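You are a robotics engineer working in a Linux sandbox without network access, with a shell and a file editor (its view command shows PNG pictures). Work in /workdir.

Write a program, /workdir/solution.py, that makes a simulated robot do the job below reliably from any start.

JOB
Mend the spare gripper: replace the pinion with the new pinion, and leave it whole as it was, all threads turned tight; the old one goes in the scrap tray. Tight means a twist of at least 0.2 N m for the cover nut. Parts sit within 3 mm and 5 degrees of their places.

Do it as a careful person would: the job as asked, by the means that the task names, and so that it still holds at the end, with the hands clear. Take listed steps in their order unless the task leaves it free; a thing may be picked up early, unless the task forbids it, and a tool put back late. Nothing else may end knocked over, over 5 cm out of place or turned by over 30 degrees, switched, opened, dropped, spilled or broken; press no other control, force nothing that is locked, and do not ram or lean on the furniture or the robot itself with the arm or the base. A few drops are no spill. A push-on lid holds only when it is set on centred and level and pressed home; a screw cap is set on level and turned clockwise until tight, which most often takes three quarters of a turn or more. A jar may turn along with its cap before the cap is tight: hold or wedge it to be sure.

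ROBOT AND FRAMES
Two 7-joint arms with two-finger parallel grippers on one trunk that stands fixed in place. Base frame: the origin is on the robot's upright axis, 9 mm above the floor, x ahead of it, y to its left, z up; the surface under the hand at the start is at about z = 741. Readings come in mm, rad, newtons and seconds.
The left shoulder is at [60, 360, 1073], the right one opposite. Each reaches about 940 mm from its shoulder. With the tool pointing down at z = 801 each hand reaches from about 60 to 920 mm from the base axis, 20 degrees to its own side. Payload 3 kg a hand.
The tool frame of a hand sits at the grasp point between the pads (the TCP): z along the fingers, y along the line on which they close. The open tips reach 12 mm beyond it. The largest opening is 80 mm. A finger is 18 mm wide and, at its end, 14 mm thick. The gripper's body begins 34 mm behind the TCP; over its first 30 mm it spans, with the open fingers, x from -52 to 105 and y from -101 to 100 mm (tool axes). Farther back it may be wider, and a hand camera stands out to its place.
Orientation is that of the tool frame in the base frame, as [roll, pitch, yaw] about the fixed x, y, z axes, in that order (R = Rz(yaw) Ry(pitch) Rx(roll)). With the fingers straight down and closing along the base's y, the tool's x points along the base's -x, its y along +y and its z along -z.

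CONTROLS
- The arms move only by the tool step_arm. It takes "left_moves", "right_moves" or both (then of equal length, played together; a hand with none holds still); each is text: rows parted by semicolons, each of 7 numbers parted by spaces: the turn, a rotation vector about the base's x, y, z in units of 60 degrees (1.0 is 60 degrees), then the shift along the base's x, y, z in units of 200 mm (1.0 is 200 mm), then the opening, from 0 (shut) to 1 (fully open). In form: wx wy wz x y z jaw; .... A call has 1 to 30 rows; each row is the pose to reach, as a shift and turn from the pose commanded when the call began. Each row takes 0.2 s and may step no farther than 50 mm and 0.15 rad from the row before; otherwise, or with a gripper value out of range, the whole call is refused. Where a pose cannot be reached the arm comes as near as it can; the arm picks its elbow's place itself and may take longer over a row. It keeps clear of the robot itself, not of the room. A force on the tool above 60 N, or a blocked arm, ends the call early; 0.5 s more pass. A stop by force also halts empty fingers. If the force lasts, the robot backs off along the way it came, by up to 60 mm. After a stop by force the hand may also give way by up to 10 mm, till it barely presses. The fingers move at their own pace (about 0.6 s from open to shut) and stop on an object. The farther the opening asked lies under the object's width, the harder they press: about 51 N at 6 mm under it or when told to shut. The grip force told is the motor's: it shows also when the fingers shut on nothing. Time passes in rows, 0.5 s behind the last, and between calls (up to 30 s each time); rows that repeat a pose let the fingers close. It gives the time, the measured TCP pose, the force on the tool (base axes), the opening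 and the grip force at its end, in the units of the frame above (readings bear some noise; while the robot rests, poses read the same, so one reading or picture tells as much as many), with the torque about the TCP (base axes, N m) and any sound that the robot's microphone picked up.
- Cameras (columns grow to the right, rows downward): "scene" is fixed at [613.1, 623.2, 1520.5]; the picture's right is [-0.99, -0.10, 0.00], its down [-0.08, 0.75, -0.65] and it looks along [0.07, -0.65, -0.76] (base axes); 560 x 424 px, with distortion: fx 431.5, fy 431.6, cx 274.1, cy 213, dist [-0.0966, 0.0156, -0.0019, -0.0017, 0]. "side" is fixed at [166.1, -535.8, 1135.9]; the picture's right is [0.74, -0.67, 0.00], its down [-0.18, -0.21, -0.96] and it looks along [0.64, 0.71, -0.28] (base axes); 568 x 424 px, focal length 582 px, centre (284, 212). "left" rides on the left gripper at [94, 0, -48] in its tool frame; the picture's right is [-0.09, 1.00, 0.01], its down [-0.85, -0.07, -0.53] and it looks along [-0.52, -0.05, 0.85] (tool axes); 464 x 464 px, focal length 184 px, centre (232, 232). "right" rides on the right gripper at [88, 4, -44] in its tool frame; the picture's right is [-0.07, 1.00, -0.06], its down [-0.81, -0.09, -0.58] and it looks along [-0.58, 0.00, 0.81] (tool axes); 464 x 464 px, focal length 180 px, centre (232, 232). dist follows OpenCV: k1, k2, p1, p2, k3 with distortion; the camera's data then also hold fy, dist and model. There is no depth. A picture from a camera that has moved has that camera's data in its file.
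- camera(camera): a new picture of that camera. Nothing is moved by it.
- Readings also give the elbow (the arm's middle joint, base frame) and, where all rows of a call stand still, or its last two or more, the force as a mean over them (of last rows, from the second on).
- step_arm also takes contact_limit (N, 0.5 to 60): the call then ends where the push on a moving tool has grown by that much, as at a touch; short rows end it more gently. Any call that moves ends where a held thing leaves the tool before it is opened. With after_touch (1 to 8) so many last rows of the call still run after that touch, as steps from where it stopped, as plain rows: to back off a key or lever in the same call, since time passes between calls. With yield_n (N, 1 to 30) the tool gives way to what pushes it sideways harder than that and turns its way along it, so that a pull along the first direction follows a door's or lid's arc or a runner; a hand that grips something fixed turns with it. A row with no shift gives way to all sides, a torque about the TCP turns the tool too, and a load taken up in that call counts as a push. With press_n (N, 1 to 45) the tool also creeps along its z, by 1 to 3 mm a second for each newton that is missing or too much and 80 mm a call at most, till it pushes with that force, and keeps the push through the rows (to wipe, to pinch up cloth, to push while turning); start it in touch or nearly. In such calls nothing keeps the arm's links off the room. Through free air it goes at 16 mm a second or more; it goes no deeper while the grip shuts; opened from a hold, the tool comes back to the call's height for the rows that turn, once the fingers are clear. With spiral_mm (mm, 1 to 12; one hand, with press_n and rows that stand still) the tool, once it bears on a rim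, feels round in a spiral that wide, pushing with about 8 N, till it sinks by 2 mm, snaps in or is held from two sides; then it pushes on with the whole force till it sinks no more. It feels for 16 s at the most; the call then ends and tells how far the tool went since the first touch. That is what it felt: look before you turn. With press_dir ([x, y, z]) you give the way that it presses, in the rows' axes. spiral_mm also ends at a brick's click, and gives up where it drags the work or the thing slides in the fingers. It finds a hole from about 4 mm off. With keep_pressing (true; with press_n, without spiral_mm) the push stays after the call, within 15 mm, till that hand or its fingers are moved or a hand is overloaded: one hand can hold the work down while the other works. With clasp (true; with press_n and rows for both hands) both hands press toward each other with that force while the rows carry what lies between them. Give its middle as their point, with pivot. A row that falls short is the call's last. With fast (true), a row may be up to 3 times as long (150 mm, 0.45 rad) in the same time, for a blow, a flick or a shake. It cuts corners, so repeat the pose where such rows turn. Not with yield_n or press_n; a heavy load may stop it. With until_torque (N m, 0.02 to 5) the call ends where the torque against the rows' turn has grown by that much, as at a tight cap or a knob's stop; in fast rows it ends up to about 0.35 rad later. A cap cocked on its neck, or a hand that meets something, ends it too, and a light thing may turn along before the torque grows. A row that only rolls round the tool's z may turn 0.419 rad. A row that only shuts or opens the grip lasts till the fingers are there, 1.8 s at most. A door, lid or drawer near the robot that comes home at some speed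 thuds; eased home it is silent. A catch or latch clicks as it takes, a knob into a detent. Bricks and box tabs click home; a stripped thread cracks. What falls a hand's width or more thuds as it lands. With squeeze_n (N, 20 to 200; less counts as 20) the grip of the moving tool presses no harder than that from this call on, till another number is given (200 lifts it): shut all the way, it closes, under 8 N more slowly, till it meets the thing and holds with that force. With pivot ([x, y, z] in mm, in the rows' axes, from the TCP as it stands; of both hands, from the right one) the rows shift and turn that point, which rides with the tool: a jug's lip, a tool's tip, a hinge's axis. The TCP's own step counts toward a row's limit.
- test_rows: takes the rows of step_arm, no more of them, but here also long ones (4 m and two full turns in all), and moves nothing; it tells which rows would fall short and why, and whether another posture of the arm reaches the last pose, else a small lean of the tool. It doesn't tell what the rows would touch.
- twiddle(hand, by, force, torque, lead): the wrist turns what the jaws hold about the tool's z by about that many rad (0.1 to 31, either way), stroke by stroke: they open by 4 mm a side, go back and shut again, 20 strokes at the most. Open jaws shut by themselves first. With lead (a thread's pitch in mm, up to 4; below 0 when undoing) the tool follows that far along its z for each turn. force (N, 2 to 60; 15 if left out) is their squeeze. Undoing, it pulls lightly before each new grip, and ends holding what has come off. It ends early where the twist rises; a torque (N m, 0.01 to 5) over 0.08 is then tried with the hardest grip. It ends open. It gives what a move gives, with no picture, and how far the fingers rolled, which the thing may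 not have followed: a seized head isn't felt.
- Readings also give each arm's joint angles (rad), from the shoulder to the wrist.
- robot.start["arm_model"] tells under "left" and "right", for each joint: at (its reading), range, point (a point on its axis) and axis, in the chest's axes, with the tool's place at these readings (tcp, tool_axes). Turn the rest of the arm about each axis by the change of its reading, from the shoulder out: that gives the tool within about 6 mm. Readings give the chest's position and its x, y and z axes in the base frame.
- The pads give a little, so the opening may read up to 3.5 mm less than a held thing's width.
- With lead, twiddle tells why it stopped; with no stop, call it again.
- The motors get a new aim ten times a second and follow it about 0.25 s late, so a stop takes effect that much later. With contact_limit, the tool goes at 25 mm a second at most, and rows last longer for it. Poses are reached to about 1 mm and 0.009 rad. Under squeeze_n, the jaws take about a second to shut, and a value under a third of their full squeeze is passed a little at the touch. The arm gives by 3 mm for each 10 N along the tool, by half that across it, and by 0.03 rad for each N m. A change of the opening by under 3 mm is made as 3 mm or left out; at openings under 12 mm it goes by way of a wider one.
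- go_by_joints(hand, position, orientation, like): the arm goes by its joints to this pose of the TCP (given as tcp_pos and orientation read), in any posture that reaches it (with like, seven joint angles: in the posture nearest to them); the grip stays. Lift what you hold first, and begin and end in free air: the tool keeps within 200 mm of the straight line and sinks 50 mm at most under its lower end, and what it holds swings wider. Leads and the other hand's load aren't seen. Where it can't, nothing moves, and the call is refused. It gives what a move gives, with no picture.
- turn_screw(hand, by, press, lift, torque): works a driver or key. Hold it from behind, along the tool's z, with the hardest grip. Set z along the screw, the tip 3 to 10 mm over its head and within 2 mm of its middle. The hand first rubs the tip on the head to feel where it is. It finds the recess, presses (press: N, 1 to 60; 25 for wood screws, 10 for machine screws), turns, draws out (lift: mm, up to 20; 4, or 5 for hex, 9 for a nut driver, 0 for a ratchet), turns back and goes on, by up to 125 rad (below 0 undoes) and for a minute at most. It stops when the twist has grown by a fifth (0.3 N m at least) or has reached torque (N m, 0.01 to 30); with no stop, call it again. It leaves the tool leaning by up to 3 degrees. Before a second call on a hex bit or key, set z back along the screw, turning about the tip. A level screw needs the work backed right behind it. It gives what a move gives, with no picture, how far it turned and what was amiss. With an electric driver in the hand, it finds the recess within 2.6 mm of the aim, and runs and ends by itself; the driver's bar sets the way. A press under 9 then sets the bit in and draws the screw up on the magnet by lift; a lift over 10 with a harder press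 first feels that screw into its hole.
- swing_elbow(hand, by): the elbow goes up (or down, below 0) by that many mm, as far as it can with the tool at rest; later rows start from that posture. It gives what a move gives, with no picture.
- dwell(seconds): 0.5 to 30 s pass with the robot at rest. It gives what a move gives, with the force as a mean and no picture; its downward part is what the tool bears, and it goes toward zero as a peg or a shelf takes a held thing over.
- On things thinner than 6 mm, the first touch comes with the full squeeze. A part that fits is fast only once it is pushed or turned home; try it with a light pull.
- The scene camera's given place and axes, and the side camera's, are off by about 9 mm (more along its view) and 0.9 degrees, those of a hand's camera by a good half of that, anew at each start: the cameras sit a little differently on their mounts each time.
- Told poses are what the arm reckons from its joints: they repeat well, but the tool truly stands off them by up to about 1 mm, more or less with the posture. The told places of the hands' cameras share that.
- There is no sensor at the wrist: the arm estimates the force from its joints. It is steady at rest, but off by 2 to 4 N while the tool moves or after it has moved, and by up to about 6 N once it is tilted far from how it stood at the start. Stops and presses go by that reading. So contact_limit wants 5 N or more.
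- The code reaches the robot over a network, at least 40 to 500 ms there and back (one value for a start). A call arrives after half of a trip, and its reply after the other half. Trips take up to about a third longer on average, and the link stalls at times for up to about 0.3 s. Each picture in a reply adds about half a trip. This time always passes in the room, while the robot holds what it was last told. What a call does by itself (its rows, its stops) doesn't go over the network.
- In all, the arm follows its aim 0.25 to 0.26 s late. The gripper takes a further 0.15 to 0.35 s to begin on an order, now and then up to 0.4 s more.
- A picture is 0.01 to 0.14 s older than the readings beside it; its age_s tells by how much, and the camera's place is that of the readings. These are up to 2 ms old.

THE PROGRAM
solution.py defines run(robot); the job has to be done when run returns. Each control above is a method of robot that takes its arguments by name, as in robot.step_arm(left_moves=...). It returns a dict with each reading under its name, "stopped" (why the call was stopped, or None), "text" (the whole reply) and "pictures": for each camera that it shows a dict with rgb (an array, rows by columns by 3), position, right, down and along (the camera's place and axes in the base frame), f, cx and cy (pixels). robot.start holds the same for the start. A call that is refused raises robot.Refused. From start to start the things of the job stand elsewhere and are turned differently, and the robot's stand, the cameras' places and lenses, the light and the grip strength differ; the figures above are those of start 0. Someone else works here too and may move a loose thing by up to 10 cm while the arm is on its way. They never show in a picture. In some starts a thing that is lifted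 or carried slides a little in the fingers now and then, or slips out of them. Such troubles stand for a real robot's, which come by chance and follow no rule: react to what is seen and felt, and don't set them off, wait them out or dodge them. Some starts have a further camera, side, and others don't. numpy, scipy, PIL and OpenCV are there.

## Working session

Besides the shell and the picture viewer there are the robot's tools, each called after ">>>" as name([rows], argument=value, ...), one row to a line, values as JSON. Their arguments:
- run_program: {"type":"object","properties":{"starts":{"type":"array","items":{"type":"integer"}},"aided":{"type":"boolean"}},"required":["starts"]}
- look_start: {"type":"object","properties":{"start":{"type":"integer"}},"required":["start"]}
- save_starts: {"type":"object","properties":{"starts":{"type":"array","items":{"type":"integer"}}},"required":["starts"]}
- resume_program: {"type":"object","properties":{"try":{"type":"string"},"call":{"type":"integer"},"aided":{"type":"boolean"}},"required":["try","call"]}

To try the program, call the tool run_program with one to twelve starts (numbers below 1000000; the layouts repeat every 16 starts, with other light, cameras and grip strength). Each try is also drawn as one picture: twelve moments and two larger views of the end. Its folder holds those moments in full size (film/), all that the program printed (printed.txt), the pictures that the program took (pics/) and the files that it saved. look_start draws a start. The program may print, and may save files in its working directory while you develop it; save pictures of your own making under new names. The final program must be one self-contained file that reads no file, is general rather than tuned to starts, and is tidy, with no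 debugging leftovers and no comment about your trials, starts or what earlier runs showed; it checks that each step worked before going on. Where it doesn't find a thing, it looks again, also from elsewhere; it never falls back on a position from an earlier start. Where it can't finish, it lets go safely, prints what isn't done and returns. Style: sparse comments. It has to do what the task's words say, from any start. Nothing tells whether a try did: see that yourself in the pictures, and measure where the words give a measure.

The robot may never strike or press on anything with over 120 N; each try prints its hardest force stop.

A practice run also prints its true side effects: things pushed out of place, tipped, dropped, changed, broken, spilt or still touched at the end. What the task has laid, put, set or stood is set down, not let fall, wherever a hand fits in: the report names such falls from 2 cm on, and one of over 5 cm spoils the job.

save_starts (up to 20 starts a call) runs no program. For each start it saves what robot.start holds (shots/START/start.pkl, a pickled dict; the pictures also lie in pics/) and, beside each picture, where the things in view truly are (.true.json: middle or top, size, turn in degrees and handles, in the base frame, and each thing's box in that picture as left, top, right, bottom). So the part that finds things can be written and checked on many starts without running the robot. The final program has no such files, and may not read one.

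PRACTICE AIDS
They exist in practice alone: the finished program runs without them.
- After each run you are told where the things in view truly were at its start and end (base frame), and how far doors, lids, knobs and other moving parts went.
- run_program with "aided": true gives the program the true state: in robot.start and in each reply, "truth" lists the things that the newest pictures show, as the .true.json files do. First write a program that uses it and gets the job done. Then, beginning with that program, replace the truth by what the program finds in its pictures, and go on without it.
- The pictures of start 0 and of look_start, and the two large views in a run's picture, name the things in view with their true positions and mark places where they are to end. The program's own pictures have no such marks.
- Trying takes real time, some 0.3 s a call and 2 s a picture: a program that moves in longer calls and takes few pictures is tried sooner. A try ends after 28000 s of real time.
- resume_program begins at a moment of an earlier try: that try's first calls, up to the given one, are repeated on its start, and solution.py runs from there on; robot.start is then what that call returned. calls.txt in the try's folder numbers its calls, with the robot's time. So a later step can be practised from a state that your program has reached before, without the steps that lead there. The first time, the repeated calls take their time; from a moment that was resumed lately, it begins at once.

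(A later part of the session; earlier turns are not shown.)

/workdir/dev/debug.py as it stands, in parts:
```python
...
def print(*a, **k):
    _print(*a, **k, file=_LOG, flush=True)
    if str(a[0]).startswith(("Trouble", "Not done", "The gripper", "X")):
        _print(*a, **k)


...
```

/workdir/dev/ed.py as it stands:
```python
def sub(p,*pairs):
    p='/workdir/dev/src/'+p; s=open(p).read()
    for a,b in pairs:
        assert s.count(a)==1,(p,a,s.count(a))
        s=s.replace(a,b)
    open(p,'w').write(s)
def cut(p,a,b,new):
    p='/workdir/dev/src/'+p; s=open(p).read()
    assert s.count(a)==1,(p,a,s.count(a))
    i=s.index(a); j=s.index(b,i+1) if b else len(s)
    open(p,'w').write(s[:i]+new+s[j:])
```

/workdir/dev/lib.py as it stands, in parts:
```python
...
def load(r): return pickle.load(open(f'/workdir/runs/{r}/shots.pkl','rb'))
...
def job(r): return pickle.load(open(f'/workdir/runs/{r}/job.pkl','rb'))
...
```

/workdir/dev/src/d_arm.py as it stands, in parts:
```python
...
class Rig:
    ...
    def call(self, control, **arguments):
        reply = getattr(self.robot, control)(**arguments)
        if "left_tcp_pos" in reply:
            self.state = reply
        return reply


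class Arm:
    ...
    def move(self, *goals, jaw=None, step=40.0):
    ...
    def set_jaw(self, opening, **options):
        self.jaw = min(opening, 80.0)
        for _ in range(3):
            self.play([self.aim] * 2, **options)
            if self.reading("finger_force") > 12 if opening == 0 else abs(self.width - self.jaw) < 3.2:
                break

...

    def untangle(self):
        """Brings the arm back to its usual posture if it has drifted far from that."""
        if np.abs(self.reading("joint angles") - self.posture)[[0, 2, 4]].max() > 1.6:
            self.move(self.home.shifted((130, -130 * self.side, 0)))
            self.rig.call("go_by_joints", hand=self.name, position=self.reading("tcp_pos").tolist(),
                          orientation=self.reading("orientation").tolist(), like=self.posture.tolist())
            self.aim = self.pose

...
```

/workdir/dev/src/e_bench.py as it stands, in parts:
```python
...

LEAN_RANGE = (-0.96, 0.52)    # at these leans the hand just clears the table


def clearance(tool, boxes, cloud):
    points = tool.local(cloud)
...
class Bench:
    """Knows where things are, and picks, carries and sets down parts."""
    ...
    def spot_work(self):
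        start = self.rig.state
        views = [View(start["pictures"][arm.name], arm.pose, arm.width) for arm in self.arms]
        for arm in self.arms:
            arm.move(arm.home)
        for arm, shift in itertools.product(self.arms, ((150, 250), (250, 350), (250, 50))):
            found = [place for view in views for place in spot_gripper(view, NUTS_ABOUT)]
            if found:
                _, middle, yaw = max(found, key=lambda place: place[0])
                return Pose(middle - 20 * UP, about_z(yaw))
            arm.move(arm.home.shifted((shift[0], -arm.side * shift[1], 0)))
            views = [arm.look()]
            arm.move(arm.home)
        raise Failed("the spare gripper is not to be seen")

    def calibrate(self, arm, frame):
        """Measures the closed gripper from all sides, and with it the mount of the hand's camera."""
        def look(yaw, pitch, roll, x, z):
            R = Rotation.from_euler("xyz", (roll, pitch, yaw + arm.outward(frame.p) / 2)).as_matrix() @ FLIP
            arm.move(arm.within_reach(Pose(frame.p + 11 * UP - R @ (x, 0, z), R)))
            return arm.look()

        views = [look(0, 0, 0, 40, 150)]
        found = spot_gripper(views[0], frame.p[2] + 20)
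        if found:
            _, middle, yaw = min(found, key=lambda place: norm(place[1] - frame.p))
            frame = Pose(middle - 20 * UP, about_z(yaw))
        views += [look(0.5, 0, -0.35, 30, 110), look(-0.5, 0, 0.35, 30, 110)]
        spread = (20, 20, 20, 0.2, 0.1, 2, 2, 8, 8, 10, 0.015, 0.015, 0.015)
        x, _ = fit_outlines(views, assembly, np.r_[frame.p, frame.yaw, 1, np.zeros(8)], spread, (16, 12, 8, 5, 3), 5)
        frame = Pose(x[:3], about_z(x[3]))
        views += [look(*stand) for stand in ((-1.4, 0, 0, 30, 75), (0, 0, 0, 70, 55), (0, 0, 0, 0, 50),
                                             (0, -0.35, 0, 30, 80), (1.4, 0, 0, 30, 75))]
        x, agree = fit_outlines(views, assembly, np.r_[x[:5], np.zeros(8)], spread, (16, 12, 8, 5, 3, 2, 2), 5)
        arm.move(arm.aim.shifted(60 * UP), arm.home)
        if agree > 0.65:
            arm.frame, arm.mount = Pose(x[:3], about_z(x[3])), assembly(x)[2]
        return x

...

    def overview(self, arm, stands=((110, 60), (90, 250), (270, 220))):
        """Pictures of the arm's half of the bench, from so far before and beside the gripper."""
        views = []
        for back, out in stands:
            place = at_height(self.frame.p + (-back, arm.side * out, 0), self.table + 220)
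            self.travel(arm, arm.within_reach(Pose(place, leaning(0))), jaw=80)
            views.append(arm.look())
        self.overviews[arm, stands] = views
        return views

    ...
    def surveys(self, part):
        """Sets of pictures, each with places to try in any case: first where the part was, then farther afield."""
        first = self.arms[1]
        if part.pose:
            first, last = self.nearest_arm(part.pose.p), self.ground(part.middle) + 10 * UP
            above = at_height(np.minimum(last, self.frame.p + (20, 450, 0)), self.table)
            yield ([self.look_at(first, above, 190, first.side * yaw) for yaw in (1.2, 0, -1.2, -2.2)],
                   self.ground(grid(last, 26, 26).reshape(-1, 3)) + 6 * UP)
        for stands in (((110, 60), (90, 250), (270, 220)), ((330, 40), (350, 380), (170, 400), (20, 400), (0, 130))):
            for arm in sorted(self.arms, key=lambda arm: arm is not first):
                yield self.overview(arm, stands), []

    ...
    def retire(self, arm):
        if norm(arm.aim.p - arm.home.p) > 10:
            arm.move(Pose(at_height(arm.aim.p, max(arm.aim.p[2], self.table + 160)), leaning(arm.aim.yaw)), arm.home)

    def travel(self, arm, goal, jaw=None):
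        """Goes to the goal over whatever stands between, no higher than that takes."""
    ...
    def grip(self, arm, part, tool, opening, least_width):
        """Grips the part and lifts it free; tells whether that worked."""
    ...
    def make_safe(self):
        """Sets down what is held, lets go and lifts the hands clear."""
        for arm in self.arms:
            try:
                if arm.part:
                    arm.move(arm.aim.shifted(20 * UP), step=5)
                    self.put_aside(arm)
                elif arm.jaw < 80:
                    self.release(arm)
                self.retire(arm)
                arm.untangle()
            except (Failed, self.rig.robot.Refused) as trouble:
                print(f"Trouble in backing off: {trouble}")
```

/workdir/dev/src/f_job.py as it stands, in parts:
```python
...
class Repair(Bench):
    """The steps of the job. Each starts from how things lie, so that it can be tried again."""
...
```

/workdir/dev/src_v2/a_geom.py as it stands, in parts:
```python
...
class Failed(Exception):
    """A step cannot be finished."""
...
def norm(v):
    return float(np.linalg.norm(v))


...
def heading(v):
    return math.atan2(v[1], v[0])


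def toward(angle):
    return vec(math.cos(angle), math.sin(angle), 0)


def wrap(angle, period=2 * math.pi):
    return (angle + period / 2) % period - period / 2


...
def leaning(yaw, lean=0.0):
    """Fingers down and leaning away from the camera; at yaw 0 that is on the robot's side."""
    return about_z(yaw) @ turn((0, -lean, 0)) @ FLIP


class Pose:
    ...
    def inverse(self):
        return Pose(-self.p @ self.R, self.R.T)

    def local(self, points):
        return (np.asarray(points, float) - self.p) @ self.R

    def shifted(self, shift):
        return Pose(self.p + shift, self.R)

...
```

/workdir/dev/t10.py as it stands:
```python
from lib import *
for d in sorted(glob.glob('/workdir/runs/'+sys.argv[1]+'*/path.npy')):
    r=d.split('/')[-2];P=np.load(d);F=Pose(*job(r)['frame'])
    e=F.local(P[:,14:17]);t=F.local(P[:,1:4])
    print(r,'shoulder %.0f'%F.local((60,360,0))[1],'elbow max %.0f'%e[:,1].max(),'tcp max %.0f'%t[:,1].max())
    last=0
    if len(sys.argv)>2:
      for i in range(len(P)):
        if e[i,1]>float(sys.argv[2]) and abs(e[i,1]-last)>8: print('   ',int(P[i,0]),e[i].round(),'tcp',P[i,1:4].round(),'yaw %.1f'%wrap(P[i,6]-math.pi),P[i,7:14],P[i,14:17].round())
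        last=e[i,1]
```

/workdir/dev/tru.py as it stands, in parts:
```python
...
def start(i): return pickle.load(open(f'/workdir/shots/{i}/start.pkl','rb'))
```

```bash
cd /workdir/dev; cat > t11.py <<'E'
from lib import *
r=sys.argv[1];P=np.load(f'/workdir/runs/{r}/path.npy');F=Pose(*job(r)['frame'])
last=np.zeros(3);S=vec(60,360,1073)
for p in P:
    if norm(p[14:17]-last)>float(sys.argv[2]):
        lat=(p[14:17]-S)@toward(heading(p[1:4]-S)+math.pi/2)
        print(int(p[0]),'lat %4.0f'%lat,'wall %4.0f'%(645-F.local(p[14:17])[1]),'tcp',p[1:4].round(),'yaw %.1f'%wrap(p[6]-math.pi),p[7:14]); last=p[14:17]
E
python t11.py 023_start34 25 | head -70
```

```text
1 lat   -7 wall  158 tcp [ 350.  290. 1043.] yaw -0.0 [ 0.21 -0.8   0.03  2.85  0.02  1.09  0.21]
3 lat   22 wall  355 tcp [680. -45. 968.] yaw -0.3 [ 0.43  0.73  0.21  1.27 -0.15  1.16  0.35]
5 lat   44 wall  300 tcp [657.  10. 921.] yaw 0.2 [0.24 0.53 0.29 1.83 0.23 0.59 0.5 ]
7 lat   -2 wall  386 tcp [628. -80. 920.] yaw -0.8 [ 0.62  0.69  0.14  1.48 -0.52  1.02  0.21]
9 lat   58 wall  335 tcp [632. -58. 901.] yaw -1.7 [ 0.28  0.73  0.44  1.52 -0.35  0.98 -0.88]
11 lat   19 wall  373 tcp [703. -49. 880.] yaw -0.3 [ 0.46  0.91  0.16  1.18 -0.14  1.07  0.34]
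13 lat   24 wall  350 tcp [636. -28. 876.] yaw -0.3 [ 0.45  0.68  0.18  1.61 -0.14  0.87  0.38]
15 lat    9 wall  342 tcp [636. -29. 911.] yaw -0.3 [ 0.53  0.51  0.07  1.89 -0.32  0.42  0.56]
17 lat  -14 wall  366 tcp [649.  -2. 901.] yaw 1.1 [ 0.64  0.62 -0.1   1.62  0.08  0.91  1.61]
19 lat   63 wall   92 tcp [ 350.  290. 1043.] yaw -0.0 [ 0.49 -0.82 -0.25  2.84 -0.2   1.11  0.41]
37 lat   -4 wall  300 tcp [531.  31. 971.] yaw 0.0 [ 0.69  0.2  -0.08  2.09  0.02  0.86  0.6 ]
39 lat   -1 wall  239 tcp [552. 220. 971.] yaw -0.0 [ 0.49  0.02 -0.21  2.32  0.01  0.8   0.27]
41 lat   17 wall  157 tcp [371. 189. 971.] yaw 0.0 [ 0.61 -0.45 -0.12  2.81 -0.08  0.78  0.56]
43 lat  -21 wall  276 tcp [632. 229. 941.] yaw -0.1 [ 0.47  0.28 -0.26  2.06  0.09  0.81  0.05]
45 lat   48 wall  106 tcp [ 350.  290. 1042.] yaw 0.0 [ 0.43 -0.81 -0.19  2.85 -0.15  1.1   0.37]
130 lat  -16 wall  368 tcp [637.  18. 850.] yaw -1.7 [ 0.64  0.65 -0.11  1.73  0.09  0.77 -1.25]
133 lat  -85 wall  427 tcp [636.  17. 830.] yaw 0.7 [ 1.01  0.78 -0.54  1.7   0.52  0.82  0.93]
137 lat  -13 wall  369 tcp [637.  18. 831.] yaw -1.7 [ 0.61  0.68 -0.08  1.72  0.07  0.74 -1.25]
139 lat  -84 wall  427 tcp [637.  17. 831.] yaw 0.7 [ 1.    0.77 -0.53  1.7   0.51  0.81  0.93]
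143 lat  -12 wall  368 tcp [637.  18. 832.] yaw -1.7 [ 0.6   0.68 -0.08  1.72  0.07  0.74 -1.24]
145 lat  -82 wall  424 tcp [636.  17. 832.] yaw 0.7 [ 0.99  0.76 -0.52  1.71  0.5   0.8   0.93]
149 lat  -14 wall  370 tcp [637.  18. 832.] yaw -1.7 [ 0.61  0.68 -0.09  1.72  0.08  0.74 -1.25]
151 lat  -84 wall  426 tcp [637.  17. 833.] yaw 0.7 [ 1.    0.77 -0.54  1.7   0.5   0.82  0.93]
155 lat  -15 wall  371 tcp [637.  18. 833.] yaw -1.7 [ 0.62  0.68 -0.1   1.72  0.09  0.74 -1.26]
157 lat  -86 wall  428 tcp [636.  17. 833.] yaw 0.7 [ 1.01  0.77 -0.55  1.7   0.52  0.82  0.92]
161 lat  -16 wall  372 tcp [637.  18. 833.] yaw -1.7 [ 0.63  0.68 -0.11  1.72  0.1   0.74 -1.26]
163 lat  -87 wall  428 tcp [636.  17. 834.] yaw 0.7 [ 1.02  0.77 -0.55  1.7   0.53  0.81  0.92]
167 lat  -18 wall  373 tcp [637.  17. 834.] yaw -1.7 [ 0.64  0.68 -0.12  1.72  0.1   0.74 -1.26]
169 lat  -88 wall  428 tcp [637.  18. 835.] yaw 0.7 [ 1.02  0.77 -0.56  1.7   0.52  0.83  0.92]
173 lat  -19 wall  374 tcp [637.  18. 834.] yaw -1.7 [ 0.64  0.68 -0.12  1.72  0.11  0.74 -1.27]
175 lat  -88 wall  428 tcp [637.  17. 835.] yaw 0.7 [ 1.02  0.77 -0.56  1.7   0.53  0.83  0.91]
179 lat  -20 wall  375 tcp [637.  18. 834.] yaw -1.7 [ 0.65  0.68 -0.13  1.72  0.13  0.75 -1.28]
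181 lat  -86 wall  427 tcp [637.  17. 834.] yaw 0.7 [ 1.02  0.77 -0.55  1.7   0.52  0.81  0.92]
185 lat  -18 wall  373 tcp [637.  17. 834.] yaw -1.7 [ 0.64  0.68 -0.12  1.72  0.11  0.74 -1.26]
187 lat  -89 wall  429 tcp [637.  17. 834.] yaw 0.7 [ 1.02  0.78 -0.56  1.7   0.53  0.82  0.92]
191 lat  -20 wall  374 tcp [637.  18. 834.] yaw -1.7 [ 0.65  0.68 -0.13  1.72  0.12  0.75 -1.27]
193 lat  -90 wall  430 tcp [637.  17. 834.] yaw 0.7 [ 1.03  0.78 -0.57  1.7   0.54  0.83  0.91]
197 lat  -21 wall  375 tcp [637.  17. 834.] yaw -1.7 [ 0.66  0.68 -0.14  1.72  0.13  0.75 -1.28]
199 lat  -91 wall  431 tcp [637.  18. 835.] yaw 0.7 [ 1.03  0.78 -0.57  1.7   0.54  0.83  0.9 ]
203 lat  -83 wall  400 tcp [577.  87. 802.] yaw 0.3 [ 0.99  0.62 -0.49  2.06  0.52  0.59  0.46]
206 lat  160 wall    6 tcp [ 350.  290. 1042.] yaw 0.0 [ 0.85 -0.94 -0.58  2.82 -0.5   1.21  0.67]
210 lat  -58 wall  341 tcp [583.  96. 941.] yaw 1.0 [ 1.1   0.34 -0.66  2.06  0.28  0.83  1.24]
214 lat  -22 wall  317 tcp [578.  77. 941.] yaw -1.4 [ 0.78  0.29 -0.29  2.05  0.12  0.81 -1.03]
218 lat  -85 wall  375 tcp [552. 133. 834.] yaw 0.9 [ 1.08  0.47 -0.62  2.23  0.51  0.58  0.96]
220 lat  -56 wall  353 tcp [555. 123. 834.] yaw -0.2 [ 0.89  0.43 -0.42  2.21  0.33  0.55 -0.01]
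224 lat  -84 wall  374 tcp [553. 134. 834.] yaw 0.9 [ 1.07  0.47 -0.61  2.23  0.5   0.57  0.96]
226 lat  -55 wall  353 tcp [556. 123. 834.] yaw -0.2 [ 0.88  0.44 -0.41  2.21  0.32  0.55 -0.01]
228 lat  -27 wall  331 tcp [548. 116. 834.] yaw -1.3 [ 0.69  0.4  -0.21  2.23  0.17  0.52 -0.98]
231 lat   37 wall  290 tcp [548. 128. 791.] yaw -2.7 [ 0.22  0.54  0.18  2.11  0.16  0.67 -2.41]
236 lat  -57 wall  400 tcp [478. 104. 782.] yaw -0.2 [ 0.91  0.67 -0.43  1.96  0.46  1.18  0.  ]
240 lat  136 wall   28 tcp [ 350.  290. 1044.] yaw -0.0 [ 0.77 -0.9  -0.51  2.82 -0.42  1.18  0.6 ]
257 lat  -74 wall  326 tcp [634. 232. 941.] yaw -0.1 [ 0.96  0.38 -0.78  2.05  0.36  0.85 -0.14]
259 lat -101 wall  448 tcp [648. -23. 876.] yaw 0.8 [ 1.13  0.85 -0.71  1.53  0.62  1.    1.05]
261 lat  -72 wall  430 tcp [650. -33. 877.] yaw -0.3 [ 1.    0.79 -0.52  1.51  0.45  0.96  0.04]
263 lat  -46 wall  411 tcp [643. -40. 876.] yaw -1.4 [ 0.87  0.74 -0.33  1.53  0.28  0.93 -0.95]
265 lat  -83 wall  441 tcp [641. -30. 843.] yaw 0.1 [ 1.04  0.84 -0.56  1.56  0.53  0.9   0.39]
269 lat  -93 wall  357 tcp [624. 232. 846.] yaw 0.0 [ 0.87  0.55 -0.65  2.09  0.53  0.68 -0.13]
272 lat -104 wall  374 tcp [625. 233. 796.] yaw 0.1 [ 0.83  0.66 -0.59  2.06  0.64  0.61 -0.12]
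276 lat -129 wall  389 tcp [630. 241. 837.] yaw 1.0 [ 1.    0.66 -0.81  2.05  0.72  0.73  0.73]
278 lat  -92 wall  358 tcp [636. 232. 837.] yaw -0.1 [ 0.83  0.58 -0.61  2.04  0.52  0.68 -0.23]
280 lat  -58 wall  328 tcp [629. 223. 837.] yaw -1.2 [ 0.64  0.51 -0.4   2.08  0.33  0.62 -1.2 ]
282 lat  -67 wall  320 tcp [634. 232. 941.] yaw -0.1 [ 0.92  0.37 -0.73  2.05  0.33  0.84 -0.11]
284 lat  135 wall   28 tcp [ 350.  290. 1043.] yaw 0.0 [ 0.76 -0.9  -0.5   2.83 -0.42  1.18  0.6 ]
548 lat  -40 wall  334 tcp [484. 112. 834.] yaw 0.8 [ 0.96  0.3  -0.39  2.42  0.27  0.45  1.17]
552 lat   -1 wall  308 tcp [479.  95. 834.] yaw -1.4 [ 0.57  0.29 -0.01  2.41  0.01  0.44 -0.81]
554 lat  -37 wall  351 tcp [476. 104. 792.] yaw 0.1 [ 0.84  0.4  -0.25  2.41  0.28  0.34  0.44]
558 lat  -53 wall  399 tcp [636.  18. 846.] yaw 0.5 [ 0.85  0.69 -0.36  1.72  0.33  0.8   0.85]
561 lat   11 wall  350 tcp [637.  17. 834.] yaw -1.7 [ 0.47  0.68  0.07  1.72 -0.07  0.74 -1.15]
565 lat  -55 wall  398 tcp [637.  18. 854.] yaw 0.7 [ 0.86  0.68 -0.37  1.72  0.32  0.8   1.04]
568 lat   16 wall  345 tcp [637.  17. 833.] yaw -1.7 [ 0.44  0.68  0.11  1.72 -0.1   0.74 -1.14]Exception ignored on flushing sys.stdout:
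BrokenPipeError: [Errno 32] Broken pipe
```

```bash
cd /workdir/dev; cat > e1.py <<'E'
from ed import *
cut('d_arm.py','    def untangle','    def look','''    def go_home(self):
        """Goes out of the way from high over the bench; by the joints, so that the elbow ends upright."""
        angles = Rotation.from_matrix(self.home.R).as_euler("xyz")
        try:
            self.rig.call("go_by_joints", hand=self.name, position=self.home.p.tolist(),
                          orientation=angles.tolist(), like=self.posture.tolist())
            self.aim = self.pose
        except self.rig.robot.Refused:
            self.move(self.home)

''')
sub('d_arm.py',('< 2.6','< 2.45'))
s=open('src/e_bench.py').read()
s=s.replace('arm.move(arm.home)','arm.go_home()').replace('                arm.untangle()\n','')
open('src/e_bench.py','w').write(s)
sub('e_bench.py',
('''        arm.move(arm.aim.shifted(60 * UP), arm.home)
''','''        arm.move(arm.aim.shifted(70 * UP))
        arm.go_home()
'''),
('''self.table + 160)), leaning(arm.aim.yaw)), arm.home)
''','''self.table + 180)), leaning(arm.aim.yaw)))
            arm.go_home()
'''),
('stands=((110, 60), (90, 250), (270, 220))','stands=STANDS[0]'),
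('for stands in (((110, 60), (90, 250), (270, 220)), ((330, 40), (350, 380), (170, 400), (20, 400), (0, 130))):','for stands in STANDS:'),
('''clears the table
''','''clears the table
STANDS = (((230, 60), (100, 60), (90, 250), (230, 250)),
          ((230, 390), (130, 390), (20, 390), (0, 260), (0, 130)))
'''))
E
python e1.py; cat > x_at.py <<'E'

# test harness: lets parts fall at chosen awkward places
_put = Bench.put_aside
_bring = Bench.bring
_XA = {"done": set()}


def _xfall(self, arm, key):
    if key in _XA["done"] or isinstance(arm.part, Cover):
        return
    _XA["done"].add(key)
    rng = _XA.setdefault("rng", np.random.default_rng(int(self.rig.robot.start["pictures"]["left"]["f"] * 10)))
    places = [(-62, 4), (-58, 62), (-85, 55), (-80, 12), (-70, 60)]
    x, y = places[rng.integers(len(places))]
    y *= arm.side
    part = arm.part
    self.travel(arm, self.frame * Pose((x, y, -2)) * arm.grip.inverse() if False else Pose(self.frame((x, y, 26)), leaning(0)))
    arm.part = None
    arm.set_jaw(60)
    part.pose, part.lost = arm.pose * arm.grip, True
    print("X let fall", part.name, x, y)
    raise Failed("test drop")


def _xput(self, arm, *o):
    _xfall(self, arm, arm.part.name)
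    return _put(self, arm, *o)


def _xbring(self, arm, *a):
    _xfall(self, arm, arm.part.name)
    return _bring(self, arm, *a)


Bench.put_aside, Bench.bring = _xput, _xbring
_steps = Repair.steps
Repair.steps = lambda self: _steps(self)[:6]
E
python build.py x_at.py
```

```text
1623 lines
```

>>> run_program(starts=[0,1,2,3,4,9], aided=true)

```text
start 0: the program ran to its end; ended at 830 s after 372 calls; force stops 0; side effects: none; picture: runs/025_start0/film.png
truly, at the start (base frame, mm): new pinion middle [771.0, -201.0, 753.0], turned 56.0 degrees; gear cover middle [704.0, 82.0, 814.0], turned -97.0 degrees; cover nut middle [710.0, 135.0, 818.0], turned 62.0 degrees; cover nut middle [697.0, 29.0, 817.0], turned -97.0 degrees; scrap tray inside top [765.0, 286.0, 745.0], turned -100.0 degrees; scrap tray middle [765.0, 286.0, 755.0], turned -100.0 degrees; gripper leaflet middle [955.0, 64.0, 869.0], turned -98.0 degrees
truly, at the end (base frame, mm): new pinion middle [704.0, 82.0, 801.0], turned 83.0 degrees; gear cover middle [540.0, -68.0, 753.0], turned -97.0 degrees; cover nut middle [659.0, 337.0, 750.0], turned 97.0 degrees; cover nut middle [614.0, 277.0, 750.0], turned 101.0 degrees; pinion middle [767.0, 287.0, 757.0], turned -97.0 degrees; scrap tray inside top [765.0, 286.0, 745.0], turned -100.0 degrees
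X let fall right cover nut -85 55
Trouble: test drop
X let fall left cover nut -70 60
Trouble: test drop
Trouble: the new pinion slipped out of the fingers
The gripper is mended.

start 1: the program ran to its end; ended at 1055 s after 428 calls; force stops 0; side effects: none; picture: runs/025_start1/film.png
truly, at the start (base frame, mm): new pinion middle [379.0, -340.0, 757.0], turned 132.0 degrees; gear cover middle [645.0, -155.0, 814.0], turned -96.0 degrees; cover nut middle [650.0, -105.0, 818.0], turned -179.0 degrees; cover nut middle [640.0, -205.0, 817.0], turned -96.0 degrees; scrap tray inside top [732.0, 120.0, 750.0], turned -97.0 degrees
truly, at the end (base frame, mm): new pinion middle [645.0, -155.0, 802.0], turned -125.0 degrees; gear cover middle [511.0, 10.0, 757.0], turned -97.0 degrees; cover nut middle [508.0, -320.0, 754.0], turned 176.0 degrees; cover nut middle [466.0, -201.0, 754.0], turned -121.0 degrees; pinion middle [733.0, 120.0, 761.0], turned -96.0 degrees; scrap tray inside top [732.0, 120.0, 750.0], turned -97.0 degrees
X let fall right cover nut -85 -55
Trouble: test drop
X let fall left cover nut -85 -55
Trouble: test drop
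X let fall new pinion -80 -12
Trouble: test drop
The gripper is mended.

start 2: the program ran to its end; ended at 1188 s after 489 calls; force stops 0; side effects: none; picture: runs/025_start2/film.png
truly, at the start (base frame, mm): new pinion middle [612.0, -257.0, 763.0], turned 148.0 degrees; gear cover middle [641.0, -31.0, 822.0], turned -85.0 degrees; cover nut middle [637.0, 21.0, 826.0], turned -107.0 degrees; cover nut middle [646.0, -82.0, 827.0], turned -67.0 degrees; scrap tray inside top [623.0, 232.0, 755.0], turned -105.0 degrees; scrap tray middle [623.0, 232.0, 765.0], turned -105.0 degrees; gripper leaflet middle [885.0, 45.0, 884.0], turned -86.0 degrees
truly, at the end (base frame, mm): new pinion middle [641.0, -30.0, 809.0], turned -25.0 degrees; gear cover middle [461.0, 104.0, 762.0], turned -86.0 degrees; cover nut middle [446.0, -45.0, 760.0], turned 73.0 degrees; cover nut middle [596.0, -225.0, 760.0], turned -68.0 degrees; pinion middle [625.0, 233.0, 767.0], turned -85.0 degrees; scrap tray inside top [623.0, 232.0, 755.0], turned -105.0 degrees; scrap tray middle [623.0, 232.0, 765.0], turned -105.0 degrees
X let fall right cover nut -58 -62
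Trouble: test drop
X let fall left cover nut -80 12
Trouble: test drop
Trouble: the right arm did not get there: it fell short
X let fall new pinion -80 -12
Trouble: test drop
The gripper is mended.

start 3: the program ran to its end; ended at 920 s after 488 calls; force stops 0; side effects: none; picture: runs/025_start3/film.png
truly, at the start (base frame, mm): new pinion middle [842.0, -313.0, 765.0], turned 180.0 degrees; gear cover middle [697.0, -84.0, 828.0], turned -90.0 degrees; cover nut middle [697.0, -29.0, 833.0], turned 106.0 degrees; cover nut middle [696.0, -139.0, 831.0], turned -90.0 degrees; scrap tray inside top [680.0, 144.0, 757.0], turned -54.0 degrees; scrap tray middle [680.0, 144.0, 766.0], turned -54.0 degrees
truly, at the end (base frame, mm): new pinion middle [842.0, -313.0, 765.0], turned 180.0 degrees; gear cover middle [697.0, -84.0, 828.0], turned -90.0 degrees; cover nut middle [697.0, -29.0, 833.0], turned 106.0 degrees; cover nut middle [612.0, -136.0, 762.0], turned -113.0 degrees; scrap tray inside top [680.0, 144.0, 757.0], turned -54.0 degrees
X let fall right cover nut -58 -62
Trouble: test drop
Trouble: the right cover nut is not to be found
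Trouble: the right cover nut is not to be found
Trouble: the right cover nut is not to be found
Trouble: the right cover nut is not to be found
Not done: take off the right cover nut, take off the left cover nut, take off the cover, scrap the old pinion, fit the new pinion

start 4: the program ran to its end; ended at 1192 s after 528 calls; force stops 0; side effects: none; picture: runs/025_start4/film.png
truly, at the start (base frame, mm): new pinion middle [742.0, -132.0, 760.0], turned -56.0 degrees; gear cover middle [657.0, 19.0, 819.0], turned -88.0 degrees; cover nut middle [655.0, 71.0, 823.0], turned -88.0 degrees; cover nut middle [658.0, -33.0, 825.0], turned -141.0 degrees; scrap tray inside top [572.0, 173.0, 753.0], turned -73.0 degrees; scrap tray middle [572.0, 173.0, 762.0], turned -73.0 degrees; gripper leaflet middle [887.0, 143.0, 888.0], turned -76.0 degrees
truly, at the end (base frame, mm): 
X let fall right cover nut -58 -62
Trouble: test drop
Trouble: the right arm did not get there: it fell short
X let fall left cover nut -85 55
Trouble: test drop
Trouble: the left cover nut lies where it cannot be gripped
Trouble: the left arm did not get there: it fell short
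Trouble: the left cover nut lies where it cannot be gripped
Trouble: the left cover nut is not to be found
Not done: take off the left cover nut, take off the cover, scrap the old pinion, fit the new pinion

start 9: the program ran to its end; ended at 1093 s after 526 calls; force stops 0; side effects: none; picture: runs/025_start9/film.png
truly, at the start (base frame, mm): new pinion middle [657.0, -96.0, 768.0], turned 23.0 degrees; gear cover middle [801.0, 112.0, 830.0], turned -83.0 degrees; cover nut middle [795.0, 166.0, 833.0], turned -83.0 degrees; cover nut middle [807.0, 59.0, 833.0], turned -83.0 degrees; scrap tray inside top [825.0, 404.0, 760.0], turned -128.0 degrees
truly, at the end (base frame, mm): new pinion middle [657.0, -96.0, 768.0], turned 23.0 degrees; gear cover middle [801.0, 112.0, 830.0], turned -83.0 degrees; cover nut middle [795.0, 166.0, 833.0], turned -83.0 degrees; cover nut middle [683.0, 141.0, 765.0], turned -112.0 degrees; scrap tray inside top [825.0, 404.0, 760.0], turned -128.0 degrees
X let fall right cover nut -70 60
Trouble: test drop
Trouble: the right cover nut is not to be found
Trouble: the right cover nut is not to be found
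Trouble: the right cover nut is not to be found
Trouble: the right cover nut is not to be found
Not done: take off the right cover nut, take off the left cover nut, take off the cover, scrap the old pinion, fit the new pinion
```

```bash
cd /workdir; python dev/t10.py 025 2>&1 | tail -8; for s in 2 4; do echo == $s; cut -c1-260 runs/025_start$s/log.txt | grep -v "< match" | grep -B10 "Trouble: the .* arm did"; done; grep -h -A7 "> draw_out" runs/025*/log.txt | cut -c1-250 | grep -v "< match"
```

```text
025_start0 shoulder 203 elbow max 263 tcp max 248
025_start1 shoulder 448 elbow max 480 tcp max 411
025_start2 shoulder 439 elbow max 486 tcp max 345
025_start3 shoulder 439 elbow max 474 tcp max 390
025_start4 shoulder 360 elbow max 415 tcp max 398
025_start9 shoulder 332 elbow max 401 tcp max 415
== 2
 315   > pick left cover nut t=770
 321    < locate right, left cover nut = True
 321    < upright_grasp right, left cover nut, 0.00 = None
 321    < any_grasp right, left cover nut = None
 321    < any_grasp left, left cover nut = None
 321    > draw_out right, left cover nut t=783
 323       ~ right {'contact_limit': 6.0} stopped in row 11 (right hand): touch [556.1, -37.6, 780.8] F [-0.8, 0.4, -3.1] T [0.16, -0.11, -0.05] w 0.0
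 325     ! draw_out Failed('the right arm did not get there: it fell short')
 325    ! pick Failed('the right arm did not get there: it fell short')
 325   ! remove_nut Failed('the right arm did not get there: it fell short')
Trouble: the right arm did not get there: it fell short
== 4
 158   > pick right cover nut t=341
 166    < locate right, right cover nut = True
 166    < upright_grasp right, right cover nut, 0.00 = None
 166    < any_grasp right, right cover nut = None
 166    < any_grasp left, right cover nut = None
 166    > draw_out right, right cover nut t=356
 169       ~ right {'contact_limit': 6.0} stopped in row 11 (right hand): touch [596.9, -53.4, 777.9] F [-0.1, 1.6, 0.9] T [-0.14, -0.05, -0.01] w 0.0
 171     ! draw_out Failed('the right arm did not get there: it fell short')
 171    ! pick Failed('the right arm did not get there: it fell short')
 171   ! remove_nut Failed('the right arm did not get there: it fell short')
Trouble: the right arm did not get there: it fell short
--
 407     < locate left, left cover nut, [571.8  65.7 756.3] = True
 417    < locate left, left cover nut = True
 417    < upright_grasp left, left cover nut, 0.00 = None
 417    < any_grasp left, left cover nut = None
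 417    < any_grasp right, left cover nut = None
 417    > draw_out left, left cover nut t=946
 420       ~ left {'contact_limit': 6.0} stopped in row 10 (left hand): touch [557.0, 78.6, 778.8] F [0.3, 0.3, 0.3] T [-0.02, -0.02, 0.02] w 0.0
 422     ! draw_out Failed('the left arm did not get there: it fell short')
 422    ! pick Failed('the left arm did not get there: it fell short')
 422   ! remove_nut Failed('the left arm did not get there: it fell short')
Trouble: the left arm did not get there: it fell short
 388    > draw_out right, new pinion t=962
 391       ~ right {'contact_limit': 6.0} stopped in row 11 (right hand): touch [591.3, -135.3, 790.8] F [0.0, -1.0, 0.9] T [0.0, 0.16, 0.05] w 0.0
 396       TRUE V79 new pinion [564, -133, 760] y-103 t127
 400    < locate right, new pinion = True
 400    < upright_grasp right, new pinion, 0.00 = None
 400    < any_grasp right, new pinion = None
 400    < any_grasp left, new pinion = None
 400    > draw_out right, new pinion t=991
 402       ~ right {'contact_limit': 6.0} stopped in row 11 (right hand): touch [564.5, -133.9, 790.7] F [0.4, -0.9, 3.0] T [-0.02, 0.23, 0.07] w 0.0
 407       TRUE V82 new pinion [533, -130, 757] y-81 t0
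 411    < locate right, new pinion = True
 411    < upright_grasp right, new pinion, 0.00 = P([ 533.  -131.   771.6] [ 0.   0.  33.7])
 415    < grip right, new pinion, P([ 533.  -131.   771.6] [ 0.   0.  33.7]), 26.32, 14.82 = True
--
 321    > draw_out right, left cover nut t=783
 323       ~ right {'contact_limit': 6.0} stopped in row 11 (right hand): touch [556.1, -37.6, 780.8] F [-0.8, 0.4, -3.1] T [0.16, -0.11, -0.05] w 0.0
 325     ! draw_out Failed('the right arm did not get there: it fell short')
 325    ! pick Failed('the right arm did not get there: it fell short')
 325   ! remove_nut Failed('the right arm did not get there: it fell short')
Trouble: the right arm did not get there: it fell short
 325  > make_safe  t=799
 333  > remove_nut 1 t=811
--
 459    > draw_out right, new pinion t=1118
 461       ~ right {'contact_limit': 6.0} stopped in row 10 (right hand): touch [567.0, -51.2, 798.2] F [0.0, 2.1, -0.5] T [-0.08, 0.04, -0.12] w 0.0
 466       TRUE V111 new pinion [542, -46, 763] y-71 t0
 470    < locate right, new pinion = True
 470    < upright_grasp right, new pinion, 0.00 = P([541.8 -46.5 777.8] [  0.   0. -45.])
 474    < grip right, new pinion, P([541.8 -46.5 777.8] [  0.   0. -45.]), 27.02, 15.52 = True
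--
 166    > draw_out right, right cover nut t=356
 169       ~ right {'contact_limit': 6.0} stopped in row 11 (right hand): touch [596.9, -53.4, 777.9] F [-0.1, 1.6, 0.9] T [-0.14, -0.05, -0.01] w 0.0
 171     ! draw_out Failed('the right arm did not get there: it fell short')
 171    ! pick Failed('the right arm did not get there: it fell short')
 171   ! remove_nut Failed('the right arm did not get there: it fell short')
Trouble: the right arm did not get there: it fell short
 171  > make_safe  t=374
 175  > remove_nut -1 t=381
--
 354    > draw_out left, left cover nut t=812
 354     ! draw_out Failed('the left cover nut lies where it cannot be gripped')
 354    ! pick Failed('the left cover nut lies where it cannot be gripped')
 354   ! remove_nut Failed('the left cover nut lies where it cannot be gripped')
Trouble: the left cover nut lies where it cannot be gripped
 354  > make_safe  t=812
 360  > remove_nut 1 t=825
 360   < sits left cover nut, P([654.8  70.2 814.2] [0.  0.  1.9]), 8.80 = False
--
 417    > draw_out left, left cover nut t=946
 420       ~ left {'contact_limit': 6.0} stopped in row 10 (left hand): touch [557.0, 78.6, 778.8] F [0.3, 0.3, 0.3] T [-0.02, -0.02, 0.02] w 0.0
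 422     ! draw_out Failed('the left arm did not get there: it fell short')
 422    ! pick Failed('the left arm did not get there: it fell short')
 422   ! remove_nut Failed('the left arm did not get there: it fell short')
Trouble: the left arm did not get there: it fell short
 422  > make_safe  t=962
 430  > remove_nut 1 t=974
--
 440    > draw_out left, left cover nut t=988
 440     ! draw_out Failed('the left cover nut lies where it cannot be gripped')
 440    ! pick Failed('the left cover nut lies where it cannot be gripped')
 440   ! remove_nut Failed('the left cover nut lies where it cannot be gripped')
Trouble: the left cover nut lies where it cannot be gripped
 440  > make_safe  t=988
 446  > remove_nut 1 t=1000
 446   < sits left cover nut, P([654.8  70.2 814.2] [0.  0.  1.9]), 8.80 = False
```

```bash
cd /workdir; for s in 3 9; do echo == $s; cut -c1-200 runs/025_start$s/log.txt | grep -A50 -m1 "X let" | grep -v "!"; done
```

```text
== 3
X let fall right cover nut -58 -62
Trouble: test drop
 150  > make_safe  t=308
 154  > remove_nut -1 t=314
 154   > find right cover nut t=314
 156      TRUE V28 cover nut [612, -136, 762] y-113 t0
 162     < match  = [P([699.2 -27.2 823.1] [  3.9   0.3 -75. ]), 0.57]
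 162     < match  = [P([ 611.8 -137.7  751.3] [   7.3   -4.5 -154.5]), 0.52]
 162     < match  = [P([ 610.3 -138.3  751.5] [ 10.6   5.6 118.3]), 0.31]
 162     < match  = [P([ 612.3 -137.2  750.2] [ -1.5  -7.  -66.1]), 0.52]
 162     < match  = [P([ 614.7 -140.9  783.6] [ -23.8   38.7 -107.2]), -0.06]
 162     < match  = [P([ 610.9 -137.8  751.1] [ 0.8  9.1 73.7]), 0.28]
 162     < match  = [P([ 611.9 -136.9  749.8] [ -2.7  -6.4 -68.9]), 0.49]
 162     < match  = [P([ 616.8 -137.6  791.1] [ 43.1   6.5 134.8]), -0.16]
 162     < match  = [P([ 665.7 -183.1  745.5] [17.7 18.  43.8]), -0.31]
 162     < match  = [P([ 673.3 -143.   808.3] [ -11.4  -10.5 -127.4]), -0.36]
 162     < match  = [P([ 673.7 -142.9  806.6] [-11.7  -0.2 -84.2]), -0.39]
 162    < sightings right cover nut, [V28, V29, V30, V31], arr = [[ 612.1 -136.2  758.8]]
 172    < locate right, right cover nut, [ 612.1 -136.2  758.8] = False
 180     < match  = [P([700.7 -27.  822.2] [ 1.1 -5.7  5.8]), 0.48]
 180     < match  = [P([ 611.9 -136.9  752.3] [   2.7   -1.7 -125.9]), 0.54]
 180    < sightings right cover nut, [V37, V38, V39, V40], [] = [[ 611.7 -136.4  760.9]]
 190    < locate right, right cover nut, [ 611.7 -136.4  760.9] = False
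 200     < match  = [P([697.2 -28.7 824.5] [  3.3  -1.5 -54.1]), 0.56]
 200    < sightings right cover nut, [V46, V47, V48, V49], [] = []
 212     < match  = [P([ 612.7 -134.7  751.7] [  1.2   2.2 -86.7]), 0.56]
 212    < sightings right cover nut, [V50, V51, V52, V53, V54], [] = [[ 612.5 -135.   760.4]]
 222    < locate right, right cover nut, [ 612.5 -135.   760.4] = False
 234     < match  = [P([697.9 -29.5 824.3] [   2.1    3.8 -142.6]), 0.53]
 234     < match  = [P([951.7 132.1 767.7] [-44.    6.2  43.4]), -0.16]
 234    < sightings right cover nut, [V60, V61, V62, V63, V64], [] = []
Trouble: the right cover nut is not to be found
 234  > make_safe  t=454
 236  > remove_nut -1 t=463
 236   > find right cover nut t=463
 244     < match  = [P([698.8 -26.7 823. ] [ 0.4 -4.3 61.8]), 0.56]
 244     < match  = [P([ 612.4 -137.1  750.6] [ -1.1  -6.8 -69.1]), 0.53]
 244     < match  = [P([ 610.2 -139.   751.1] [-12.7   7.7   3.2]), 0.32]
 244     < match  = [P([ 612.1 -137.2  750.2] [ -2.5  -7.2 -67.6]), 0.53]
 244     < match  = [P([ 615.2 -141.5  785.5] [-36.8 -36.5 164.3]), -0.09]
 244     < match  = [P([ 609.5 -138.7  748.8] [-3.3 16.8 46.8]), 0.26]
 244     < match  = [P([ 612.4 -136.9  749.6] [ -0.8  -7.3 -68.6]), 0.50]
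 244     < match  = [P([ 614.7 -151.3  786. ] [ 56.6  39.5 150.9]), -0.19]
 244     < match  = [P([ 666.6 -184.   744.8] [-21.8   2.4 -78.9]), -0.30]
 244     < match  = [P([ 676.7 -145.5  802.5] [  -0.8  -13.6 -140.9]), -0.36]
 244     < match  = [P([ 673.5 -142.7  806.4] [-14.2  -1.2 -92. ]), -0.40]
 244    < sightings right cover nut, [V65, V66, V67, V68], arr = [[ 612.1 -136.1  758.8]]
 254    < locate right, right cover nut, [ 612.1 -136.1  758.8] = False
== 9
X let fall right cover nut -70 60
Trouble: test drop
 194  > make_safe  t=417
 198  > remove_nut -1 t=425
 198   > find right cover nut t=425
 200      TRUE V28 cover nut [683, 141, 765] y-112 t180
 206     < match  = [P([796.2 166.9 824.2] [  2.   -0.9 -33.1]), 0.60]
 206     < match  = [P([683.6 141.9 774.9] [   0.7    0.  -163.1]), 0.58]
 206     < match  = [P([684.  146.8 785.6] [  36.8   -6.6 -133.5]), -0.06]
 206     < match  = [P([683.8 141.8 773.1] [   1.4   -2.7 -137.4]), 0.55]
 206     < match  = [P([685.8 146.7 756.7] [ 19.1 -12.1  11. ]), 0.24]
 206     < match  = [P([697.6 146.7 797.1] [ -53.1   39.7 -145. ]), -0.23]
 206     < match  = [P([683.6 141.7 774.2] [-0.3  0.6 53.8]), 0.48]
 206     < match  = [P([747.4 174.9 754.2] [-32.7  27.   59.9]), -0.47]
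 206     < match  = [P([752.6 148.7 797.4] [12.7  3.5 67.2]), -0.39]
 206     < match  = [P([763.3 208.6 749.2] [ -12.2   -6.9 -138.7]), -0.34]
 206    < sightings right cover nut, [V28, V29, V30, V31], arr = [[683.7 141.8 766.4]]
 216    < locate left, right cover nut, [683.7 141.8 766.4] = False
 224     < match  = [P([795.9 166.4 824.7] [  -1.     2.5 -168.3]), 0.58]
 224     < match  = [P([682.8 141.8 774.7] [  1.4  -3.5 -53. ]), 0.63]
 224    < sightings right cover nut, [V37, V38, V39, V40], [] = [[683.3 141.6 766.2]]
 234    < locate left, right cover nut, [683.3 141.6 766.2] = False
 244     < match  = [P([681.4 140.1 772.9] [  6.5  -1.1 -79.3]), 0.57]
 244     < match  = [P([796.2 166.7 822.9] [-1.  -2.9 57.8]), 0.47]
 244    < sightings right cover nut, [V46, V47, V48, V49], [] = [[682.4 140.1 764.4]]
 256    < locate left, right cover nut, [682.4 140.1 764.4] = False
 266     < match  = [P([794.9 166.9 825.5] [-1.2  0.3 49.9]), 0.57]
 266    < sightings right cover nut, [V55, V56, V57, V58, V59], [] = []
 278    < sightings right cover nut, [V60, V61, V62, V63, V64], [] = []
Trouble: the right cover nut is not to be found
 278  > make_safe  t=585
 280  > remove_nut -1 t=593
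 280   > find right cover nut t=593
 288     < match  = [P([796.4 166.2 824.1] [  2.3  -1.1 -84.2]), 0.60]
 288     < match  = [P([683.5 141.3 773.1] [-0.5 -0.7 43.6]), 0.59]
 288     < match  = [P([683.9 146.3 786. ] [ 10.9 -10.4 -73.4]), -0.04]
 288     < match  = [P([684.  141.  772.5] [  0.9   3.6 -10.1]), 0.56]
 288     < match  = [P([690.9 144.7 755.5] [-34.   -2.3 103.4]), 0.13]
 288     < match  = [P([697.8 146.8 798.4] [ -20.1   58.7 -103.1]), -0.22]
 288     < match  = [P([682.8 141.3 772.5] [ -3.1   2.6 135.7]), 0.48]
 288     < match  = [P([747.  175.7 754.4] [ 30.6  31.1 161.5]), -0.48]
 288     < match  = [P([751.6 148.8 796.8] [ 13.6  -5.7 105.5]), -0.38]
 288     < match  = [P([763.4 208.7 747.9] [ -12.2   -5.1 -131.5]), -0.34]
 288    < sightings right cover nut, [V65, V66, V67, V68], arr = [[683.6 141.4 764.6]]
 298    < locate left, right cover nut, [683.6 141.4 764.6] = False
 306     < match  = [P([795.8 166.  824.7] [  2.7  -1.2 -80.6]), 0.58]
 306     < match  = [P([682.6 141.7 774.6] [   4.8   -1.3 -117.9]), 0.65]
 306    < sightings right cover nut, [V74, V75, V76, V77], [] = [[683.1 141.2 766.1]]
```

```bash
cd /workdir/dev; python - <<'E'
from lib import *
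for r,a,b in (('025_start2',322,326),('025_start4',168,172),('025_start4',419,423),('025_start2',460,464)):
    P=np.load(f'/workdir/runs/{r}/path.npy');F=Pose(*job(r)['frame'])
    o=17 if a!=419 else 1
    for p in P[(P[:,0]>=a)&(P[:,0]<=b)]: print(r,int(p[0]),F.local(p[o:o+3]),p[o+3:o+6])
    print()
E
cut -c1-200 ../runs/025_start4/log.txt | sed -n '/X let fall left/,$p' | grep -E "TRUE|locate|draw_out"; sed -n '/X let fall right/,/X let fall left/p' ../runs/025_start4/log.txt| grep TRUE | cut -c1-150;  sed -n '/X let fall left/,/X let fall new/p' ../runs/025_start2/log.txt| grep TRUE | cut -c1-150
```

```text
025_start2 322 [-86.11  -0.08 -18.84] [ 3.14  0.   -3.05]
025_start2 323 [-85.37   0.36 -30.44] [ 3.14  0.   -3.05]
025_start2 324 [-134.46    1.4   -30.54] [ 3.14  0.   -3.05]
025_start2 325 [-136.06    0.33   -3.04] [ 3.14  0.   -3.05]
025_start2 326 [-135.94    0.52   -2.94] [ 3.14  0.   -3.05]

025_start4 168 [-62.74 -70.91 -20.41] [-3.14  0.   -3.11]
025_start4 169 [-61.92 -70.14 -30.31] [-3.14  0.   -3.11]
025_start4 170 [ -96.84 -105.15  -30.31] [ 3.14  0.   -3.11]
025_start4 171 [ -97.27 -105.93   -2.41] [-3.14  0.   -3.11]
025_start4 172 [ -97.27 -105.93   -2.41] [-3.14  0.   -3.11]

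025_start4 419 [-98.21  63.08 -19.81] [-3.14 -0.    2.65]
025_start4 420 [-97.61  63.06 -29.41] [3.14 0.   2.65]
025_start4 421 [-145.17   61.97  -47.71] [3.14 0.01 2.65]
025_start4 422 [-148.16   62.46  -19.31] [3.14 0.   2.65]
025_start4 423 [-147.85   62.65  -19.01] [3.14 0.   2.65]

025_start2 460 [-76.82 -14.53  -3.34] [-3.14  0.01 -2.01]
025_start2 461 [-75.68 -14.13 -13.04] [ 3.14  0.01 -2.01]
025_start2 462 [-126.61  -14.54  -22.44] [ 3.14 -0.   -2.01]
025_start2 463 [-126.74  -14.93   10.06] [-3.14 -0.   -2.01]
025_start2 464 [-126.43  -14.75   13.06] [-3.14 -0.   -2.01]

 344    < locate left, left cover nut, [571.3  64.2 757.7] = True
 354    < locate left, left cover nut = True
 354    > draw_out left, left cover nut t=812
 354     ! draw_out Failed('the left cover nut lies where it cannot be gripped')
 370    < locate left, left cover nut = False
 389     < locate left, left cover nut, [572.   64.3 753.8] = False
 407     < locate left, left cover nut, [571.8  65.7 756.3] = True
 417    < locate left, left cover nut = True
 417    > draw_out left, left cover nut t=946
 422     ! draw_out Failed('the left arm did not get there: it fell short')
 440    < locate left, left cover nut = True
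 440    > draw_out left, left cover nut t=988
 440     ! draw_out Failed('the left cover nut lies where it cannot be gripped')
 456    < locate left, left cover nut = False
 474     < locate left, left cover nut, [571.3  63.9 755.9] = False
 514     < locate left, left cover nut, [572.2  64.7 757.9] = False
 144      TRUE V28 cover nut [596, -41, 757] y-28 t0
 177       TRUE V40 cover nut [562, -77, 757] y-28 t0
 303      TRUE V59 cover nut [555, -37, 760] y73 t0; cover nut [596, -225, 760] y-68 t0
 335       TRUE V69 cover nut [506, -40, 760] y73 t0
 371       TRUE V82 cover nut [446, -45, 760] y73 t0
 388      TRUE V85 gear cover [461, 104, 762] y-86 t0; pinion [641, -31, 809] y-85 t0
 400     TRUE V89 pinion [625, 233, 832] y-90 t0 rel[-0.3 -0.7 14.3]
 407      TRUE V90 pinion [625, 233, 767] y-85 t0
```

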